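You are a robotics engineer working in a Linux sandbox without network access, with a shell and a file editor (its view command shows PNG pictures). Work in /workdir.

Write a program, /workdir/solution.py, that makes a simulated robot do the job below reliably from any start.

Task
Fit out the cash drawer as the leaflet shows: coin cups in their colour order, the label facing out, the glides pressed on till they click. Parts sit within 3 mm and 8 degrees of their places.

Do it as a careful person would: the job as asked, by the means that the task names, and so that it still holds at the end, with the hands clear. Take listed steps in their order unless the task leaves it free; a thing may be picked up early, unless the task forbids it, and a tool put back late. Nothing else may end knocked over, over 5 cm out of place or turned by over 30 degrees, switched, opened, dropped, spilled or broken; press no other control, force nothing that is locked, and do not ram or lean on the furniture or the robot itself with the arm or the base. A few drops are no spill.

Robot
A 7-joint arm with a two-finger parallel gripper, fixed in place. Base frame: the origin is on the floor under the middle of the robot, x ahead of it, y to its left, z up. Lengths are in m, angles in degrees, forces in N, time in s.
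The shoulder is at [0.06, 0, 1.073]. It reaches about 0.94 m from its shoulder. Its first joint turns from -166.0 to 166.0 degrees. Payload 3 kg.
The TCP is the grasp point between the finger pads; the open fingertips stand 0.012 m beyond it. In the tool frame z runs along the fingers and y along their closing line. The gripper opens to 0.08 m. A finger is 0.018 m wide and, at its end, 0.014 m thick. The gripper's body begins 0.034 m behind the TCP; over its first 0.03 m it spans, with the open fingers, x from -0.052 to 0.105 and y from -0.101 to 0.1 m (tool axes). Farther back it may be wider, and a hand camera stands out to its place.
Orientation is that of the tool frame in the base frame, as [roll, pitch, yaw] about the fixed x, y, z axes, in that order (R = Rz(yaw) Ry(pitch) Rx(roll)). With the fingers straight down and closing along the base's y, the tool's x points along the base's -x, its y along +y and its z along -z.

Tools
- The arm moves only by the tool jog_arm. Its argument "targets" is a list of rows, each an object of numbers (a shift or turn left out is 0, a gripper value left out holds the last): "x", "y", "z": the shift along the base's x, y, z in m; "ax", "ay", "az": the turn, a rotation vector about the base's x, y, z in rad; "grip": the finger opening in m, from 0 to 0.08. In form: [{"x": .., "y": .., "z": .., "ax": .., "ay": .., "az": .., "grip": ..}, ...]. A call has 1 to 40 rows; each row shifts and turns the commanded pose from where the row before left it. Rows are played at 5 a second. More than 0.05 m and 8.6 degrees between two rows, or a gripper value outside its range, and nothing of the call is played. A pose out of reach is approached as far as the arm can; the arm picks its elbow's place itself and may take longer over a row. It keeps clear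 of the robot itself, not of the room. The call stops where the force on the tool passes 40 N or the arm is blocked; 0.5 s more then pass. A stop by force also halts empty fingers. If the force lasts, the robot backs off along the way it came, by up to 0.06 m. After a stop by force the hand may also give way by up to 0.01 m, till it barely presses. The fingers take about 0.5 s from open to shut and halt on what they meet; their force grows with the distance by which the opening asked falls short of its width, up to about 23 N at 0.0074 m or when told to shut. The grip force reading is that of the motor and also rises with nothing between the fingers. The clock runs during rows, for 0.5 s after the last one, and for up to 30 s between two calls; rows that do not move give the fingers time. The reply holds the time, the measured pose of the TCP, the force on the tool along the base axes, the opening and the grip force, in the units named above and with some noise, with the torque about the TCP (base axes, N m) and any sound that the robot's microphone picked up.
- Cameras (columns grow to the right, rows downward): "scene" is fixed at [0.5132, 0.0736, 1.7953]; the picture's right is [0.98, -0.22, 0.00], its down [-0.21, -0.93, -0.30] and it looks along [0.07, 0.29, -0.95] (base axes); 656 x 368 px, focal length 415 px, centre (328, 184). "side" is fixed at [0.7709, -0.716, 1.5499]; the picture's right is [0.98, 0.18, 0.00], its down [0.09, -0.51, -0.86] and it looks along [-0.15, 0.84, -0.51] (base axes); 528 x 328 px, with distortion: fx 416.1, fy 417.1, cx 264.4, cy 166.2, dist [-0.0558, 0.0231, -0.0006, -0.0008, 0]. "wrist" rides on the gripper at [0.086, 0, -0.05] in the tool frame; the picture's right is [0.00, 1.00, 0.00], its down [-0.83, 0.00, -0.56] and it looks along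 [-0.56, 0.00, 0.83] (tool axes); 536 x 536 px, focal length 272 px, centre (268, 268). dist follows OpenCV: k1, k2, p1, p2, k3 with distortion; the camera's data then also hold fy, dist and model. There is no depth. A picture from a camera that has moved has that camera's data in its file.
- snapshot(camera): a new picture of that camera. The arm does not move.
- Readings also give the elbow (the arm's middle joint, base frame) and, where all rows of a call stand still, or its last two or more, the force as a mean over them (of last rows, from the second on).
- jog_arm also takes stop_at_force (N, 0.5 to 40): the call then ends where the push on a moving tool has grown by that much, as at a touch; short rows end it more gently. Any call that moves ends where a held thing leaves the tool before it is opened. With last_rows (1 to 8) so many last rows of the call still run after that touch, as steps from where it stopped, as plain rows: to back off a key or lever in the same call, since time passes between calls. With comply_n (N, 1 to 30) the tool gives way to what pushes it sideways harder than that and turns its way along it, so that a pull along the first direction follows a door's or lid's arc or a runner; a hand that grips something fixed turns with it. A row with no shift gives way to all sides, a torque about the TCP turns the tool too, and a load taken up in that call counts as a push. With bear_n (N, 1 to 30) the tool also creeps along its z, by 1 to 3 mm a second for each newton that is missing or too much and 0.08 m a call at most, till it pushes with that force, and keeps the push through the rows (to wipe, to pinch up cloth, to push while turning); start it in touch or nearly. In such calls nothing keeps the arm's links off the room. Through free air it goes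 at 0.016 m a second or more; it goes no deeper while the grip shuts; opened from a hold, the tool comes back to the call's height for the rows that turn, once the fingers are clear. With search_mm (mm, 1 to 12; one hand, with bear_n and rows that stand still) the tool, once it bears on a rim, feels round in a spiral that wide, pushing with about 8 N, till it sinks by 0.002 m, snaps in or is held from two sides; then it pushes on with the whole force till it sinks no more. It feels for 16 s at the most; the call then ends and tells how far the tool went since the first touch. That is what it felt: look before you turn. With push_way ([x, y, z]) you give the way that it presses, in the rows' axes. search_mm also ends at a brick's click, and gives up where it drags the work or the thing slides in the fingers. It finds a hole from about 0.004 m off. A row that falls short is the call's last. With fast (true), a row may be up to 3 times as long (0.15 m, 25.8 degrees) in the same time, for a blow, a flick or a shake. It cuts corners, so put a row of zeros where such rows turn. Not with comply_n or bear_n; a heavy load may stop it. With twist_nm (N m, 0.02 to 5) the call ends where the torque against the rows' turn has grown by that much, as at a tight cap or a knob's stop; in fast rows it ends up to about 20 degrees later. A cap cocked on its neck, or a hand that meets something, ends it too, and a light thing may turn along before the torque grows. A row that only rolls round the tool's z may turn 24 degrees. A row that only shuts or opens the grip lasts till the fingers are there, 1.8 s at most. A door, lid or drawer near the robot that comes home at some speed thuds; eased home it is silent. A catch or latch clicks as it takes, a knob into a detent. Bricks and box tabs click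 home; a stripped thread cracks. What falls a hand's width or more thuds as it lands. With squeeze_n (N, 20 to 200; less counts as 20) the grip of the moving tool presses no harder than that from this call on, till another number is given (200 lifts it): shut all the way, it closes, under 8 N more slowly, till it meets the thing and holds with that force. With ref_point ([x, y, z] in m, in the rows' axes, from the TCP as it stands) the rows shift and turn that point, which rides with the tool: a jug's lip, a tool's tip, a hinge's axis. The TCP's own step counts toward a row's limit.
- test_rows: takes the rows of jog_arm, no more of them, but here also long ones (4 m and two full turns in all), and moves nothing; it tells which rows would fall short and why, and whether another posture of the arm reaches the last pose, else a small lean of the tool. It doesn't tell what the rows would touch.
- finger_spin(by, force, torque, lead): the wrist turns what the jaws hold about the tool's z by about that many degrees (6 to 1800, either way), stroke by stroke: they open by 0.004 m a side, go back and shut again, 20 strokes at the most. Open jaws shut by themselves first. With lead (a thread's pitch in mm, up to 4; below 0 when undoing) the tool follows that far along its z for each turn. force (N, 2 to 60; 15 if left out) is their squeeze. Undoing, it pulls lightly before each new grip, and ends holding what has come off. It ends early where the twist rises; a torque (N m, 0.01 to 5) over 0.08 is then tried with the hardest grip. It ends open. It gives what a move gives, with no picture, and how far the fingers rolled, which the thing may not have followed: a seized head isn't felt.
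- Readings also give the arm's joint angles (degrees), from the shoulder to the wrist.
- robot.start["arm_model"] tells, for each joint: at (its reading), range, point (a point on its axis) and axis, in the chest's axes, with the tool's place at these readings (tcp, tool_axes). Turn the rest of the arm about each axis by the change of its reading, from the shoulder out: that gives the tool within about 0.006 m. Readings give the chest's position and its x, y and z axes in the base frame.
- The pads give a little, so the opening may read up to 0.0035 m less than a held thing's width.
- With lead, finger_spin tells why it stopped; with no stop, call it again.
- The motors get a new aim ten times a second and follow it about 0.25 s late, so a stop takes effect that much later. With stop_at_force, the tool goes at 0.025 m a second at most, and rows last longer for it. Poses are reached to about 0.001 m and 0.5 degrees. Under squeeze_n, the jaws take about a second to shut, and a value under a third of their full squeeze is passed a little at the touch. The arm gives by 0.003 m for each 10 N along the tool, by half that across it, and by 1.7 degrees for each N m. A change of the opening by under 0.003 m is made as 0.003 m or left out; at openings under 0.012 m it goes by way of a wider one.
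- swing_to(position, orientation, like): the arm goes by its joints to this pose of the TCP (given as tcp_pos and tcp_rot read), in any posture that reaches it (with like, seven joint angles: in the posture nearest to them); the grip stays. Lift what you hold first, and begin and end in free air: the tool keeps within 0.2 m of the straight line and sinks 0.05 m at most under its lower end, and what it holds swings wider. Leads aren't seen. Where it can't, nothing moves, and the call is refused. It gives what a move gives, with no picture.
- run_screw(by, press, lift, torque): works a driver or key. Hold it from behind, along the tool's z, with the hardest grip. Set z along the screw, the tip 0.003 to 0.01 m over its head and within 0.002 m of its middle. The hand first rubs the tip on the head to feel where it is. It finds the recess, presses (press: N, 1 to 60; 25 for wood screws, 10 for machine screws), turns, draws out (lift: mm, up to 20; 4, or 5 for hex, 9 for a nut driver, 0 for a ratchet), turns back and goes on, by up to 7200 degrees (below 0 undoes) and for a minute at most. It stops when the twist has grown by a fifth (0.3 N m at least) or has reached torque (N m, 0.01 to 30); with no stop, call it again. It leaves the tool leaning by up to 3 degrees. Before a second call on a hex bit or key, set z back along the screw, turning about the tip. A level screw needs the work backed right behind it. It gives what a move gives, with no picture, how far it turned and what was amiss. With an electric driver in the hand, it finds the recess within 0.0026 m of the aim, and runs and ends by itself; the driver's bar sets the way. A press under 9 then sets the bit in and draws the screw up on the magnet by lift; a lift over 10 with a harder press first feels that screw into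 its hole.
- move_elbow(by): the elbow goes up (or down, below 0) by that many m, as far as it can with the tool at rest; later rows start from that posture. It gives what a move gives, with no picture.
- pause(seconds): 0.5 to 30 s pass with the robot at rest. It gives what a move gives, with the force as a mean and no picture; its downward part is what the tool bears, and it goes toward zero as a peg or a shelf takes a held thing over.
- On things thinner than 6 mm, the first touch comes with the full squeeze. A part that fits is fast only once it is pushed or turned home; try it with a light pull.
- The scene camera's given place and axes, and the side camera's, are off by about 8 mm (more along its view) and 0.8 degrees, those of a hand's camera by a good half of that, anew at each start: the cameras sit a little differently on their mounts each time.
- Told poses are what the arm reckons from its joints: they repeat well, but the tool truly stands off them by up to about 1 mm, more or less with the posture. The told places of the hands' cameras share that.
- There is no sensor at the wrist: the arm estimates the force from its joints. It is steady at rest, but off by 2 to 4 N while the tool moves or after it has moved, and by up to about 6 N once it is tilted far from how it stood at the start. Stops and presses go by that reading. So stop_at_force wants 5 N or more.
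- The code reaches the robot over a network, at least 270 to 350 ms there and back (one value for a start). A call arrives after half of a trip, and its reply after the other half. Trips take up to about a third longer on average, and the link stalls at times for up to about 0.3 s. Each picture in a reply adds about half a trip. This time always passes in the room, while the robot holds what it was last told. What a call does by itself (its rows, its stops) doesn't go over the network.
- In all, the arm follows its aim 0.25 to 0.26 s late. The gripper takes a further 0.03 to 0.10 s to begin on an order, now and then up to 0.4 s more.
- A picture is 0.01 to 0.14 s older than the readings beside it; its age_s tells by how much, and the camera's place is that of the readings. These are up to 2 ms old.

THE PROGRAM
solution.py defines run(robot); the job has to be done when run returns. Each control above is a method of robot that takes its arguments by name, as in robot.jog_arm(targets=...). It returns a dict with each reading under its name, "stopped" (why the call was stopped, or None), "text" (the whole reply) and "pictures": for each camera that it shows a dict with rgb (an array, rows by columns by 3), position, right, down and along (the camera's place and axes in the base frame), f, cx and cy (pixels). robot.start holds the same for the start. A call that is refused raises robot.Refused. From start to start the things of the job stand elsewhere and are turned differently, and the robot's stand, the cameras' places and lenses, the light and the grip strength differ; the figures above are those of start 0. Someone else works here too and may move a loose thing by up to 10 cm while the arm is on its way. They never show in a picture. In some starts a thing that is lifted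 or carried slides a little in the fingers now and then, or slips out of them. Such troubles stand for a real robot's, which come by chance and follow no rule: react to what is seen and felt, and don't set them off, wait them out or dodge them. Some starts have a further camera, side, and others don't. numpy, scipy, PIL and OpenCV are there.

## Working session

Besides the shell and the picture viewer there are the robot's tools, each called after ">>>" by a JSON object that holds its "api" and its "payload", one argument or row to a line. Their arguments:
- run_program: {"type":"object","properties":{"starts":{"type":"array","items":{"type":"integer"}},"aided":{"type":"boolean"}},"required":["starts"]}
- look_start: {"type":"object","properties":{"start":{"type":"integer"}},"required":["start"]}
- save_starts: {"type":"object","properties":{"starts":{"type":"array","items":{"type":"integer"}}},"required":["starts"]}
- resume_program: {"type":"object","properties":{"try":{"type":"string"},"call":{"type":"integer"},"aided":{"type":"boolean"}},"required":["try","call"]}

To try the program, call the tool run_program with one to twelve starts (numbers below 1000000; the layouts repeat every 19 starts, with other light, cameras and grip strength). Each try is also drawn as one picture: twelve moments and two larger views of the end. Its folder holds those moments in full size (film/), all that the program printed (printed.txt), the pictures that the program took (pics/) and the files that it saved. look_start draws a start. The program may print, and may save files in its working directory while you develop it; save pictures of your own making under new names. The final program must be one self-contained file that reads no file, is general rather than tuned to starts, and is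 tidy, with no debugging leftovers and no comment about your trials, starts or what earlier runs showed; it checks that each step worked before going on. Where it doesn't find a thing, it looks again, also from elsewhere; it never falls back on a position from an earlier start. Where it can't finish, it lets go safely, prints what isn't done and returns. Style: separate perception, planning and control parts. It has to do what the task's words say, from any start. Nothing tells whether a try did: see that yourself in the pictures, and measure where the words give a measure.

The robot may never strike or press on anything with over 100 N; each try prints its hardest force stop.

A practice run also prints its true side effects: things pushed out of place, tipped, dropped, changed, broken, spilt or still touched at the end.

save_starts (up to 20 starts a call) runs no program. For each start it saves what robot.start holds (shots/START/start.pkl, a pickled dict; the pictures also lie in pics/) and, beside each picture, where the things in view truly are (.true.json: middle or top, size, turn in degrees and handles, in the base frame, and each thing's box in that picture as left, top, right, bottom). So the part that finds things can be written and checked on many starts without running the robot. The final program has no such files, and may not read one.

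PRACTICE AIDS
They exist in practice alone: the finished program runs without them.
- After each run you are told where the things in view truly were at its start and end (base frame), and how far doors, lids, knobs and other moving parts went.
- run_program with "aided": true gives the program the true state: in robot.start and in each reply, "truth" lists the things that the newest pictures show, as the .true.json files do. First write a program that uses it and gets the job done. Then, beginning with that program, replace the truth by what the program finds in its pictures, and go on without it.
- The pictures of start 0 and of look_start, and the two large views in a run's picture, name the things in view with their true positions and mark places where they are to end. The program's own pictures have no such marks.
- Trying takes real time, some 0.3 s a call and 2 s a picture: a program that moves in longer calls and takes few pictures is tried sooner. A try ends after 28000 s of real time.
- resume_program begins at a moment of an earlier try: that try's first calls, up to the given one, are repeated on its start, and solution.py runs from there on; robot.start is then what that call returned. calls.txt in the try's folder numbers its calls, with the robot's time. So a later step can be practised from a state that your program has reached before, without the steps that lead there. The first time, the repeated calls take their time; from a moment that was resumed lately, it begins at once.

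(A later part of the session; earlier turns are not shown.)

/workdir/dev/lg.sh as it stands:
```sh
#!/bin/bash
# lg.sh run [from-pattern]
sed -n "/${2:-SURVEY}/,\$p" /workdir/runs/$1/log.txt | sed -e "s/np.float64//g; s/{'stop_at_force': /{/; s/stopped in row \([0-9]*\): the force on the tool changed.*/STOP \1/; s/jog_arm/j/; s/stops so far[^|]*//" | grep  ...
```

>>> {"api": "run_program", "payload": {
  "starts": [0,4,20,21,22,25],
  "aided": true
}}

```text
start 0: the program ran to its end; ended at 1058 s after 521 calls; force stops 0; side effects: none; picture: runs/015_start0/film.png
truly, at the start (base frame, m): long divider middle [0.342, 0.655, 0.767], turned 45.0 degrees; cross divider middle [0.425, 0.569, 0.767], turned 45.0 degrees; cross divider middle [0.397, 0.598, 0.767], turned 45.0 degrees; cross divider middle [0.368, 0.626, 0.767], turned 45.0 degrees; yellow coin cup middle [0.772, 0.267, 0.775], turned -48.0 degrees; note weight middle [0.759, 0.128, 0.77], turned 31.0 degrees; red coin cup middle [0.664, 0.172, 0.775], turned -45.0 degrees; note weight middle [0.813, 0.154, 0.77], turned 46.0 degrees; green coin cup middle [0.812, 0.326, 0.775], turned -44.0 degrees; note weight middle [0.847, 0.197, 0.77], turned -133.0 degrees; blue coin cup middle [0.72, 0.226, 0.775], turned -55.0 degrees; note weight middle [0.886, 0.266, 0.77], turned -166.0 degrees; drawer lock middle [0.552, 0.241, 0.767], turned -45.0 degrees; drawer pull middle [0.472, 0.316, 0.759], turned -45.0 degrees; cash label middle [0.398, 0.398, 0.764], turned -45.0 degrees; drawer glide middle [0.238, 0.603, 0.764], turned -8.0 degrees
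truly, at the end (base frame, m): long divider middle [0.581, 0.425, 0.768], turned -45.0 degrees; cross divider middle [0.564, 0.509, 0.768], turned 45.0 degrees; cross divider middle [0.614, 0.459, 0.768], turned 45.0 degrees; cross divider middle [0.665, 0.408, 0.768], turned 45.0 degrees; yellow coin cup middle [0.485, 0.482, 0.769], turned -45.0 degrees; note weight middle [0.574, 0.571, 0.764], turned -45.0 degrees; red coin cup middle [0.537, 0.432, 0.769], turned -45.0 degrees; note weight middle [0.625, 0.52, 0.764], turned -45.0 degrees; green coin cup middle [0.588, 0.381, 0.769], turned -45.0 degrees; note weight middle [0.675, 0.469, 0.764], turned -46.0 degrees; blue coin cup middle [0.638, 0.329, 0.769], turned -45.0 degrees; note weight middle [0.726, 0.419, 0.764], turned -46.0 degrees; drawer lock middle [0.597, 0.314, 0.785], turned -45.0 degrees; drawer pull middle [0.514, 0.357, 0.772], turned -45.0 degrees; cash label middle [0.461, 0.436, 0.778], turned -45.0 degrees; drawer glide middle [0.78, 0.405, 0.799], turned -48.0 degrees
] if kind is CUP else None)
    ~~~~~~~~^^^^^^^^^^^^^^^^^^^^^^^^^^^^^^^^^^^^^^^^^^^^^^^^^^^^^
  File "solution.py", line 1482, in fit
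    goal = self.fetch(part, self.bench.drawer @ place)
  File "solution.py", line 1534, in g
    try: r=f(*a,**k)
           ~^^^^^^^^
  File "solution.py", line 1452, in fetch
    self.hand.take(part, grip)
    ~~~~~~~~~~~~~~^^^^^^^^^^^^
  File "solution.py", line 1534, in g
    try: r=f(*a,**k)
           ~^^^^^^^^
  File "solution.py", line 1291, in take
    raise Setback(f"the fingers missed the {kind.name}")
<run_path>.Setback: the fingers missed the glide

start 4: the program ran to its end; ended at 1096 s after 544 calls; force stops 1, the hardest at 40 N; side effects: none; picture: runs/015_start4/film.png
truly, at the start (base frame, m): long divider middle [0.2, 0.585, 0.767], turned 45.0 degrees; cross divider middle [0.284, 0.499, 0.767], turned 45.0 degrees; cross divider middle [0.255, 0.527, 0.767], turned 45.0 degrees; cross divider middle [0.227, 0.555, 0.767], turned 45.0 degrees; yellow coin cup middle [0.621, 0.213, 0.775], turned -35.0 degrees; note weight middle [0.597, 0.041, 0.77], turned 40.0 degrees; red coin cup middle [0.523, 0.101, 0.775], turned -45.0 degrees; note weight middle [0.643, 0.1, 0.77], turned 49.0 degrees; green coin cup middle [0.677, 0.256, 0.775], turned -45.0 degrees; note weight middle [0.704, 0.131, 0.77], turned 67.0 degrees; blue coin cup middle [0.56, 0.167, 0.775], turned 130.0 degrees; note weight middle [0.748, 0.186, 0.77], turned 45.0 degrees; drawer lock middle [0.41, 0.17, 0.767], turned -45.0 degrees; drawer pull middle [0.331, 0.245, 0.759], turned -45.0 degrees; cash label middle [0.257, 0.327, 0.764], turned -45.0 degrees; drawer glide middle [0.183, 0.627, 0.764], turned 98.0 degrees
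truly, at the end (base frame, m): long divider middle [0.439, 0.355, 0.768], turned -45.0 degrees; cross divider middle [0.421, 0.439, 0.768], turned 45.0 degrees; cross divider middle [0.472, 0.388, 0.768], turned 45.0 degrees; cross divider middle [0.524, 0.337, 0.768], turned 45.0 degrees; yellow coin cup middle [0.343, 0.412, 0.769], turned -45.0 degrees; note weight middle [0.431, 0.5, 0.764], turned -46.0 degrees; red coin cup middle [0.395, 0.361, 0.769], turned -44.0 degrees; note weight middle [0.483, 0.45, 0.764], turned -45.0 degrees; green coin cup middle [0.445, 0.31, 0.769], turned -45.0 degrees; note weight middle [0.534, 0.399, 0.764], turned -45.0 degrees; blue coin cup middle [0.497, 0.258, 0.769], turned 135.0 degrees; note weight middle [0.584, 0.348, 0.764], turned -45.0 degrees; drawer lock middle [0.456, 0.244, 0.785], turned -45.0 degrees; drawer pull middle [0.372, 0.286, 0.772], turned -45.0 degrees; cash label middle [0.32, 0.365, 0.778], turned -45.0 degrees; drawer glide middle [0.639, 0.335, 0.799], turned 4.0 degrees

start 20: the program ran to its end; ended at 811 s after 382 calls; force stops 1, the hardest at 48 N; side effects: cd label on the floor; picture: runs/015_start20/film.png
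truly, at the start (base frame, m): long divider middle [0.271, 0.655, 0.767], turned 45.0 degrees; cross divider middle [0.354, 0.569, 0.767], turned 45.0 degrees; cross divider middle [0.326, 0.598, 0.767], turned 45.0 degrees; cross divider middle [0.298, 0.626, 0.767], turned 45.0 degrees; yellow coin cup middle [0.697, 0.275, 0.775], turned -45.0 degrees; note weight middle [0.653, 0.12, 0.77], turned 50.0 degrees; red coin cup middle [0.576, 0.175, 0.775], turned -39.0 degrees; note weight middle [0.714, 0.15, 0.77], turned 38.0 degrees; green coin cup middle [0.752, 0.336, 0.775], turned -53.0 degrees; note weight middle [0.755, 0.195, 0.77], turned 48.0 degrees; blue coin cup middle [0.641, 0.212, 0.775], turned -46.0 degrees; note weight middle [0.819, 0.256, 0.77], turned 45.0 degrees; drawer lock middle [0.481, 0.241, 0.767], turned -45.0 degrees; drawer pull middle [0.401, 0.316, 0.759], turned -45.0 degrees; cash label middle [0.327, 0.398, 0.764], turned -45.0 degrees; drawer glide middle [0.202, 0.632, 0.764], turned -173.0 degrees
truly, at the end (base frame, m): long divider middle [0.512, 0.428, 0.768], turned -46.0 degrees; cross divider middle [0.495, 0.513, 0.768], turned 44.0 degrees; cross divider middle [0.546, 0.461, 0.768], turned 44.0 degrees; cross divider middle [0.596, 0.41, 0.768], turned 44.0 degrees; yellow coin cup middle [0.416, 0.487, 0.769], turned -46.0 degrees; note weight middle [0.506, 0.574, 0.764], turned -46.0 degrees; red coin cup middle [0.467, 0.435, 0.769], turned -46.0 degrees; note weight middle [0.556, 0.522, 0.764], turned -46.0 degrees; green coin cup middle [0.518, 0.384, 0.769], turned -46.0 degrees; note weight middle [0.607, 0.471, 0.764], turned -46.0 degrees; blue coin cup middle [0.568, 0.331, 0.769], turned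 -46.0 degrees; note weight middle [0.657, 0.419, 0.764], turned -46.0 degrees; drawer lock middle [0.526, 0.317, 0.785], turned -46.0 degrees; drawer pull middle [0.401, 0.316, 0.759], turned -45.0 degrees; cash label middle [0.391, 0.206, 0.001], turned 30.0 degrees; drawer glide middle [0.202, 0.632, 0.764], turned -173.0 degrees
 is CUP else None)
    ~~~~~~~~^^^^^^^^^^^^^^^^^^^^^^^^^^^^^^^^^^^^^^^^^^^^^^^^^^^^^
  File "solution.py", line 1482, in fit
    goal = self.fetch(part, self.bench.drawer @ place)
  File "solution.py", line 1534, in g
    try: r=f(*a,**k)
           ~^^^^^^^^
  File "solution.py", line 1450, in fetch
    grip, target = hold or self.planner.stopover(part, goal)
                           ~~~~~~~~~~~~~~~~~~~~~^^^^^^^^^^^^
  File "solution.py", line 1122, in stopover
    raise Setback(f"the {part.kind.name} can't be gripped where it is")
<run_path>.Setback: the label can't be gripped where it is

start 21: the program ran to its end; ended at 1013 s after 480 calls; force stops 0; side effects: none; picture: runs/015_start21/film.png
truly, at the start (base frame, m): long divider middle [0.342, 0.585, 0.767], turned 45.0 degrees; cross divider middle [0.425, 0.499, 0.767], turned 45.0 degrees; cross divider middle [0.397, 0.527, 0.767], turned 45.0 degrees; cross divider middle [0.368, 0.555, 0.767], turned 45.0 degrees; yellow coin cup middle [0.766, 0.207, 0.775], turned -45.0 degrees; note weight middle [0.707, 0.015, 0.77], turned 67.0 degrees; red coin cup middle [0.664, 0.106, 0.775], turned -39.0 degrees; note weight middle [0.78, 0.085, 0.77], turned -147.0 degrees; green coin cup middle [0.82, 0.268, 0.775], turned 147.0 degrees; note weight middle [0.818, 0.126, 0.77], turned 43.0 degrees; blue coin cup middle [0.716, 0.153, 0.775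], turned -45.0 degrees; note weight middle [0.89, 0.191, 0.77], turned -83.0 degrees; drawer lock middle [0.552, 0.17, 0.767], turned -45.0 degrees; drawer pull middle [0.472, 0.245, 0.759], turned -45.0 degrees; cash label middle [0.398, 0.327, 0.764], turned -45.0 degrees; drawer glide middle [0.285, 0.588, 0.764], turned -155.0 degrees
truly, at the end (base frame, m): long divider middle [0.581, 0.355, 0.768], turned -45.0 degrees; cross divider middle [0.564, 0.439, 0.768], turned 45.0 degrees; cross divider middle [0.615, 0.388, 0.768], turned 45.0 degrees; cross divider middle [0.665, 0.337, 0.768], turned 45.0 degrees; yellow coin cup middle [0.485, 0.412, 0.769], turned -45.0 degrees; note weight middle [0.573, 0.5, 0.764], turned -45.0 degrees; red coin cup middle [0.537, 0.361, 0.769], turned -45.0 degrees; note weight middle [0.625, 0.449, 0.764], turned -45.0 degrees; green coin cup middle [0.588, 0.31, 0.769], turned 135.0 degrees; note weight middle [0.675, 0.399, 0.764], turned -46.0 degrees; blue coin cup middle [0.639, 0.259, 0.769], turned -45.0 degrees; note weight middle [0.726, 0.347, 0.764], turned -45.0 degrees; drawer lock middle [0.597, 0.244, 0.785], turned -45.0 degrees; drawer pull middle [0.514, 0.287, 0.772], turned -45.0 degrees; cash label middle [0.462, 0.365, 0.778], turned -45.0 degrees; drawer glide middle [0.561, 0.554, 0.799], turned -174.0 degrees

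start 22: the program ran to its end; ended at 1212 s after 580 calls; force stops 0; side effects: none; picture: runs/015_start22/film.png
truly, at the start (base frame, m): long divider middle [0.271, 0.585, 0.767], turned 45.0 degrees; cross divider middle [0.354, 0.499, 0.767], turned 45.0 degrees; cross divider middle [0.326, 0.527, 0.767], turned 45.0 degrees; cross divider middle [0.298, 0.555, 0.767], turned 45.0 degrees; yellow coin cup middle [0.697, 0.204, 0.775], turned -45.0 degrees; note weight middle [0.657, 0.055, 0.77], turned 42.0 degrees; red coin cup middle [0.58, 0.119, 0.775], turned 54.0 degrees; note weight middle [0.705, 0.083, 0.77], turned 49.0 degrees; green coin cup middle [0.748, 0.252, 0.775], turned -46.0 degrees; note weight middle [0.772, 0.139, 0.77], turned 41.0 degrees; blue coin cup middle [0.645, 0.162, 0.775], turned -54.0 degrees; note weight middle [0.802, 0.177, 0.77], turned 42.0 degrees; drawer lock middle [0.481, 0.17, 0.767], turned -45.0 degrees; drawer pull middle [0.401, 0.245, 0.759], turned -45.0 degrees; cash label middle [0.327, 0.327, 0.764], turned -45.0 degrees; drawer glide middle [0.172, 0.541, 0.764], turned -29.0 degrees
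truly, at the end (base frame, m): long divider middle [0.51, 0.354, 0.768], turned -45.0 degrees; cross divider middle [0.493, 0.439, 0.768], turned 45.0 degrees; cross divider middle [0.544, 0.388, 0.768], turned 45.0 degrees; cross divider middle [0.595, 0.337, 0.768], turned 45.0 degrees; yellow coin cup middle [0.416, 0.412, 0.769], turned -45.0 degrees; note weight middle [0.503, 0.5, 0.764], turned -45.0 degrees; red coin cup middle [0.466, 0.361, 0.769], turned 135.0 degrees; note weight middle [0.554, 0.449, 0.764], turned -45.0 degrees; green coin cup middle [0.518, 0.31, 0.769], turned -45.0 degrees; note weight middle [0.605, 0.399, 0.764], turned -45.0 degrees; blue coin cup middle [0.568, 0.259, 0.769], turned -45.0 degrees; note weight middle [0.655, 0.348, 0.764], turned -45.0 degrees; drawer lock middle [0.526, 0.244, 0.785], turned -45.0 degrees; drawer pull middle [0.443, 0.287, 0.772], turned -45.0 degrees; cash label middle [0.39, 0.366, 0.778], turned -45.0 degrees; drawer glide middle [0.49, 0.554, 0.799], turned 113.0 degrees

start 25: the program ran to its end; ended at 958 s after 458 calls; force stops 2, the hardest at 41 N; side effects: none; picture: runs/015_start25/film.png
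truly, at the start (base frame, m): long divider middle [0.306, 0.691, 0.767], turned 45.0 degrees; cross divider middle [0.39, 0.605, 0.767], turned 45.0 degrees; cross divider middle [0.361, 0.633, 0.767], turned 45.0 degrees; cross divider middle [0.333, 0.661, 0.767], turned 45.0 degrees; yellow coin cup middle [0.736, 0.321, 0.775], turned -43.0 degrees; note weight middle [0.701, 0.141, 0.77], turned 51.0 degrees; red coin cup middle [0.629, 0.207, 0.775], turned -45.0 degrees; note weight middle [0.742, 0.184, 0.77], turned 42.0 degrees; green coin cup middle [0.783, 0.362, 0.775], turned -45.0 degrees; note weight middle [0.799, 0.249, 0.77], turned 42.0 degrees; blue coin cup middle [0.678, 0.254, 0.775], turned -45.0 degrees; note weight middle [0.843, 0.285, 0.77], turned 60.0 degrees; drawer lock middle [0.516, 0.276, 0.767], turned -45.0 degrees; drawer pull middle [0.437, 0.351, 0.759], turned -45.0 degrees; cash label middle [0.363, 0.433, 0.764], turned -45.0 degrees; drawer glide middle [0.273, 0.71, 0.764], turned -123.0 degrees
truly, at the end (base frame, m): long divider middle [0.546, 0.462, 0.768], turned -45.0 degrees; cross divider middle [0.528, 0.547, 0.768], turned 45.0 degrees; cross divider middle [0.579, 0.496, 0.768], turned 45.0 degrees; cross divider middle [0.63, 0.445, 0.768], turned 45.0 degrees; yellow coin cup middle [0.45, 0.52, 0.769], turned -45.0 degrees; note weight middle [0.539, 0.608, 0.764], turned -45.0 degrees; red coin cup middle [0.501, 0.469, 0.769], turned -45.0 degrees; note weight middle [0.59, 0.557, 0.764], turned -45.0 degrees; green coin cup middle [0.552, 0.419, 0.769], turned -45.0 degrees; note weight middle [0.641, 0.505, 0.764], turned -44.0 degrees; blue coin cup middle [0.602, 0.367, 0.769], turned -45.0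 degrees; note weight middle [0.691, 0.455, 0.764], turned -45.0 degrees; drawer lock middle [0.562, 0.351, 0.785], turned -46.0 degrees; drawer pull middle [0.437, 0.351, 0.759], turned -45.0 degrees; cash label middle [0.177, 0.059, 0.047], turned 164.0 degrees; drawer glide middle [0.273, 0.71, 0.764], turned -123.0 degrees
 CUP else None)
    ~~~~~~~~^^^^^^^^^^^^^^^^^^^^^^^^^^^^^^^^^^^^^^^^^^^^^^^^^^^^^
  File "solution.py", line 1482, in fit
    goal = self.fetch(part, self.bench.drawer @ place)
  File "solution.py", line 1534, in g
    try: r=f(*a,**k)
           ~^^^^^^^^
  File "solution.py", line 1451, in fetch
    if self.hand.sight(part, grip):
       ~~~~~~~~~~~~~~~^^^^^^^^^^^^
  File "solution.py", line 1534, in g
    try: r=f(*a,**k)
           ~^^^^^^^^
  File "solution.py", line 1281, in sight
    raise Setback(f"the {kind.name} is not where it was")
<run_path>.Setback: the label is not where it was
```

```bash
cd /workdir; ls runs | tail -8; for s in 20 25; do echo == $s; dev/lg.sh 015_start$s "SECURE lock" | head -48 | cut -c1-260; done
```

```text
013_start10
014_start10
015_start0
015_start20
015_start21
015_start22
015_start25
015_start4
== 20
  SECURE lock True [0. 0. 0. 0. 0. 0.]
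[308] j 26  [-109.03 -193.9    96.17] F [-1.3, 0.5, 0.2] op 0.0 
[309] j 1  [-108.89 -193.76   96.17] F [-1.3, 0.5, 0.2] op 0.0151 
[311] pic 48 t=672.1 q=[25.4, 16.6, 28.0, 140.7, -17.7, 25.4, -66.7]
  refit label True [ 0.07  0.1   0.04 -0.   -0.    0.23] [((0.97), 113)] est-true [ 0.29  1.3  -0.03] tilt 0
[312] j 7 {8.0} [-109.67 -194.11   65.97] F [-2.6, 2.2, -0.3] op 0.0151 
[313] j 5 {8.0} [-109.88 -194.75   55.57] F [-1.9, 1.5, 1.1] op 0.0151 
[314] j 5 {8.0} [-109.67 -194.25   46.87] F [-3.2, 1.4, -0.7] op 0.0151 
[315] j 5 {8.0} [-109.81 -194.68   39.37] F [-1.3, 2.2, 1.3] op 0.0151 
[316] j 1  [-110.02 -195.03   39.47] F [-2.1, 1.7, 0.9] op 0.0019 
[317] j 5  [-110.16 -195.31   59.27] F [0.1, 1.2, -1.6] op 0.0019 
  TAKEN label None [-110.15 -194.58    5.04   -0.     -0.      0.46] heading -180 lean 0 [-0.13  0.   -0.57  0.    0.2   0.  ]
[318] j 8  [ -91.92 -123.47  101.67] F [0.4, 0.4, -0.6] op 0.0019 
[320] pic 49 t=687.0 q=[26.9, 23.8, 24.8, 127.3, -18.1, 32.2, -70.0]
  in_hand [-0.19  0.48 -4.75  0.09 -0.05  0.16] [((0.7), 53), ((0.71), 54), ((0.8), 61), ((0.75), 58), ((0.66), 51)] est-true [ 0.01  0.49 -4.58] tilt 0
  drawer_in [0.1  0.13 0.18] [-0.05  0.03  0.01] 0.86 260
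[321] j 3 {8.0} [ -91.92 -123.61   99.67] F [0.2, 0.2, -0.7] op 0.0019 
[322] j 5 {8.0} [ -91.5  -123.75   93.27] F [-0.5, 2.2, -1.4] op 0.0019 
[323] j 16 {8.0} [ -91.36 -122.9    87.67] F [-2.4, 1.8, -0.8] op 0.0019 STOP 8
[324] j 4  [ -91.71 -124.11   97.87] F [-2.0, 0.3, -0.4] op 0.0019 
[325] j 2  [ -91.   -124.11  105.47] F [0.1, 1.2, 0.5] op 0.0019 
[327] pic 50 t=697.6 q=[26.5, 23.3, 25.2, 127.4, -17.8, 32.6, -69.7]
  in_hand [ 0.13  0.02 -0.05  0.02 -0.05 -0.05] [((0.82), 62), ((0.74), 57), ((0.71), 55), ((0.68), 52), ((0.61), 45)] est-true [ 0.2   0.72 -4.63] tilt 0
  drawer_in [ 0.23  0.12 -0.14] [ 0.06 -0.   -0.01] 0.86 281
[328] j 5 {8.0} [ -91.43 -124.11   99.67] F [-1.0, 3.2, 2.4] op 0.0019 
[329] j 4 {8.0} [ -91.29 -124.39   93.37] F [-2.2, 3.3, 1.5] op 0.0019 
[330] j 3 {8.0} [ -91.78 -123.61   93.87] F [-0.4, 1.4, -0.7] op 0.0019 
[331] j 3 {8.0} [ -91.43 -124.25   94.17] F [-0.9, 0.6, 0.5] op 0.0019 
[332] j 16 {8.0} [ -91.14 -123.12   87.47] F [-0.5, 1.1, 1.3] op 0.0019 STOP 8
[333] j 5 {'bear_n': 10, 'search_mm': 2.0, 'push_way': [0, 0, -1]} [ -91.07 -126.58   76.77] F [1.0, 1.2, 0.5] op 0.0019 the tool went since the first touch: [-0.0025, -0.0026, -0.0106] | stopped in row 5: it sank and bears again,
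[334] j 5 {8.0} [ -91.29 -126.37   76.67] F [0.6, 1.0, 1.0] op 0.0019 STOP 5
[335] j 8  [ -90.86 -126.65   97.87] F [-0.4, 0.5, 0.1] op 0.0019 
[336] j 3  [ -91.78 -123.75  106.47] F [-1.8, 0.6, 0.2] op 0.0019 
[338] pic 51 t=719.1 q=[26.0, 23.4, 25.7, 127.2, -17.5, 32.9, -70.5]
  in_hand [-0.03  0.25  0.26  0.06 -0.07 -0.01] [((0.83), 63), ((0.82), 62), ((0.74), 57), ((0.68), 52), ((0.62), 48)] est-true [-0.11  0.63 -4.67] tilt 0
  drawer_in [ 0.09  0.31 -0.25] [-0.03  0.03  0.01] 0.87 275
[339] j 5 {8.0} [ -91.78 -123.47   99.17] F [-2.8, -0.3, -1.2] op 0.0019 
[340] j 5 {8.0} [ -91.92 -123.75   93.17] F [-2.7, 0.7, -0.7] op 0.0019 
[341] j 3 {8.0} [ -91.5  -124.04   93.67] F [-2.4, 0.3, -0.6] op 0.0019 
[342] j 16 {8.0} [ -91.   -123.82   77.07] F [1.2, 3.1, 2.1] op 0.0019 STOP 14
[343] j 5 {'bear_n': 10, 'search_mm': 3.0, 'push_way': [0, 0, -1]} [ -90.86 -125.66   74.57] F [0.3, 0.6, 2.0] op 0.0019 the tool went since the first touch: [-0.0012, -0.0019, -0.0025] | stopped in row 5: it sank and bears again,
[344] j 3 {8.0} [ -90.72 -125.24   74.57] F [0.3, 1.5, 2.5] op 0.0019 STOP 3
  INSERTED label [-0.03 -0.65 17.03  0.56  1.24  1.9 ]
[345] j 1  [ -90.86 -125.24   74.57] F [0.3, 1.8, 1.7] op 0.0149 
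[346] j 2  [ -90.72 -125.38   86.67] F [-1.5, 1.0, -2.5] op 0.0149 
[347] j 1  [ -90.93 -125.45   86.47] F [-1.8, 0.8, -2.4] op 0.0014 
[348] j 1  [ -92.91 -119.37   86.77] F [-7.3, -5.5, 3.5] op 0.0014 
[349] j 23 {10} [ -92.84 -119.3    86.67] F [-5.1, -4.4, 3.4] op 0.0014 STOP 4
== 25
  SECURE lock True [0. 0. 0. 0. 0. 0.]
[362] j 26  [-109.08 -193.77   94.33] F [0.8, 0.0, -0.9] op 0.0 
[363] j 1  [-109.08 -193.63   94.43] F [0.9, 0.0, -0.9] op 0.0151 
[365] pic 54 t=772.5 q=[22.2, 24.1, 30.9, 130.4, -24.5, 31.0, -62.9]
  refit label True [-0.02 -0.28  0.05 -0.    0.   -0.05] [((0.92), 109)] est-true [-0.96 -0.75 -0.68] tilt 0
[366] j 6 {8.0} [-109.43 -194.55   65.83] F [0.1, -0.1, 1.2] op 0.0151 
[367] j 5 {8.0} [-110.42 -195.11   56.33] F [-0.3, 0.0, 0.3] op 0.0151 
[368] j 5 {8.0} [-110.49 -194.62   45.63] F [-0.8, 0.2, -0.6] op 0.0151 
[369] j 5 {8.0} [-109.93 -195.47   40.03] F [-0.6, 0.8, -0.2] op 0.0151 
[370] j 1  [-109.86 -194.55   40.63] F [1.6, 2.3, -0.6] op 0.0017 
[371] j 5  [-109.65 -195.61   60.13] F [-0.3, 0.6, -2.3] op 0.0017 
  TAKEN label None [-110.04 -195.09    5.05   -0.     -0.      0.1 ] heading -180 lean 0 [-0.18  0.    0.58  0.   -0.2   0.  ]
[372] j 8  [ -91.72 -122.71  102.43] F [-0.3, -0.5, 1.7] op 0.0017 
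[374] pic 55 t=787.5 q=[23.0, 31.7, 29.6, 116.1, -25.1, 38.5, -66.3]
  in_hand [-0.58 -0.69 -5.2  -0.17  0.06 -0.38] [((0.39), 29), ((0.43), 32), ((0.55), 35), ((0.48), 31), ((0.22), 14)] est-true [-1.24 -0.6  -6.88] tilt 0
  drawer_in [-0.2  -0.45 -0.12] [0.07 0.05 0.11] 0.94 280
[375] j 3 {8.0} [ -91.94 -123.21  100.23] F [-0.6, 0.5, 1.3] op 0.0017 
[376] j 5 {8.0} [ -91.37 -123.78   95.73] F [0.6, 0.3, 1.4] op 0.0017 
[377] j 16 {8.0} [ -90.88 -123.56   77.73] F [0.1, 0.3, 1.0] op 0.0017 STOP 16
[378] j 8  [ -90.88 -123.99  100.23] F [-1.3, 1.8, -2.1] op 0.0017 
[379] j 3  [ -91.44 -123.    107.73] F [-1.3, -0.8, -0.2] op 0.0017 
[381] pic 56 t=800.8 q=[22.5, 31.0, 30.0, 116.5, -24.9, 38.4, -66.8]
  in_hand [ 0.1  -0.    0.06 -0.02 -0.02  0.02] [((0.65), 42), ((0.6), 39), ((0.51), 33), ((0.49), 32), ((0.52), 34)] est-true [-0.79 -0.66 -6.62] tilt 0
  drawer_in [-0.23 -0.59  0.04] [0.06 0.05 0.12] 0.93 285
[382] j 5 {8.0} [ -92.15 -123.56  100.83] F [-0.2, -0.9, 1.1] op 0.0017 
[383] j 5 {8.0} [ -91.09 -123.63   95.23] F [0.8, -0.7, 1.9] op 0.0017 
[384] j 3 {8.0} [ -90.81 -124.06   95.63] F [-0.7, 0.2, 0.3] op 0.0017 
[385] j 3 {8.0} [ -91.58 -123.85   95.93] F [0.2, 0.0, -0.2] op 0.0017 
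[386] j 16 {8.0} [ -91.16 -123.85   77.63] F [-0.8, 0.2, 1.4] op 0.0017 STOP 15
[387] j 5 {'bear_n': 10, 'search_mm': 2.0, 'push_way': [0, 0, -1]} [ -91.23 -123.63   75.43] F [-1.0, 1.4, 0.9] op 0.0017 the tool went since the first touch: [-0.0001, -0.0005, -0.0023] | stopped in row 5: it sank and bears again
[388] j 3 {8.0} [ -91.09 -123.49   75.33] F [-2.1, 0.0, 7.2] op 0.0017 
  INSERTED label [-0.55 -0.36 16.03  0.19  1.04  2.22]
[389] j 1  [ -91.16 -123.56   75.33] F [-0.4, 1.5, 0.3] op 0.0148 
[390] j 2  [ -90.81 -124.06   82.73] F [-0.8, 0.2, -1.8] op 0.0148 
[391] j 1  [ -90.88 -124.13   82.73] F [-1.4, -0.3, -1.7] op 0.0014 
[392] j 1  [ -91.93 -119.96   85.53] F [-3.8, -6.2, -3.1] op 0.0017 
[393] j 22 {10} [ -92.08 -119.96   85.43] F [-4.4, -5.4, 1.2] op 0.0017 STOP 4
[394] j 4  [ -92.36 -117.13  110.13] F [-0.1, 0.6, -1.9] op 0.0017 
  PRESSED label 10 15.99
[395] j 3  [ -97.87 -115.57   97.73] F [-5.6, 2.4, 19.6] op 0.0017 
[396] j 1  [ -95.75 -115.29   96.83] F [-5.5, 1.8, 19.6] op 0.0017 
[397] j 2  [ -95.19 -114.86   96.43] F [0.2, -0.8, 2.2] op 0.0017 | stopped in row 2: the force on the tool passed its limit at 41 N (the readings are from after the stop); the commanded pose is now the measured one
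[398] j 33 {15} [ -95.54 -114.23   96.23] F [-0.5, 0.2, -0.6] op 0.0017 | STOP 7
[399] j 4  [ -94.69 -114.94  120.73] F [-1.0, 1.3, -0.3] op 0.0017 
  PRESSED label 15 26.79
[400] j 5  [ -94.9  -113.45   96.43] F [-2.5, -3.1, 20.4] op 0.0017 
[401] j 1  [ -95.04 -113.31   96.33] F [-1.5, -3.0, 19.1] op 0.0017 
[402] j 2  [ -95.47 -114.3    96.33] F [-2.3, 2.8, 38.0] op 0.0017 
```

```bash
cd /workdir && ls && wc -l src/*.py dev/*.py
```

```text
dev
pics
runs
shots
solution.py
src
start0
view
    24 src/00_head.py
   233 src/10_geometry.py
   144 src/20_shapes.py
    87 src/25_kinds.py
   185 src/30_pictures.py
    59 src/35_search.py
    53 src/40_drawer.py
    56 src/45_colours.py
   137 src/50_bench.py
   154 src/60_planning.py
    63 src/70_arm.py
   146 src/75_hand.py
   141 src/80_job.py
  1392 dev/_all.py
    16 dev/a1.py
    16 dev/a2.py
    17 dev/a3.py
    41 dev/ba.py
    21 dev/c1.py
    15 dev/f1.py
    14 dev/f2.py
    40 dev/geo.py
     7 dev/h1.py
    49 dev/hooks.py
    12 dev/l1.py
     5 dev/l2.py
    83 dev/lib.py
    10 dev/m1.py
    40 dev/m2.py
    31 dev/m3.py
    20 dev/m4.py
    45 dev/m5.py
    24 dev/m6.py
    23 dev/m7.py
    18 dev/m8.py
    21 dev/m9.py
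    14 dev/mont.py
    38 dev/more.py
    21 dev/r1.py
    17 dev/sh.py
    13 dev/v.py
     8 dev/x1.py
    15 dev/x_fric.py
    38 dev/xlib.py
  3606 total
```

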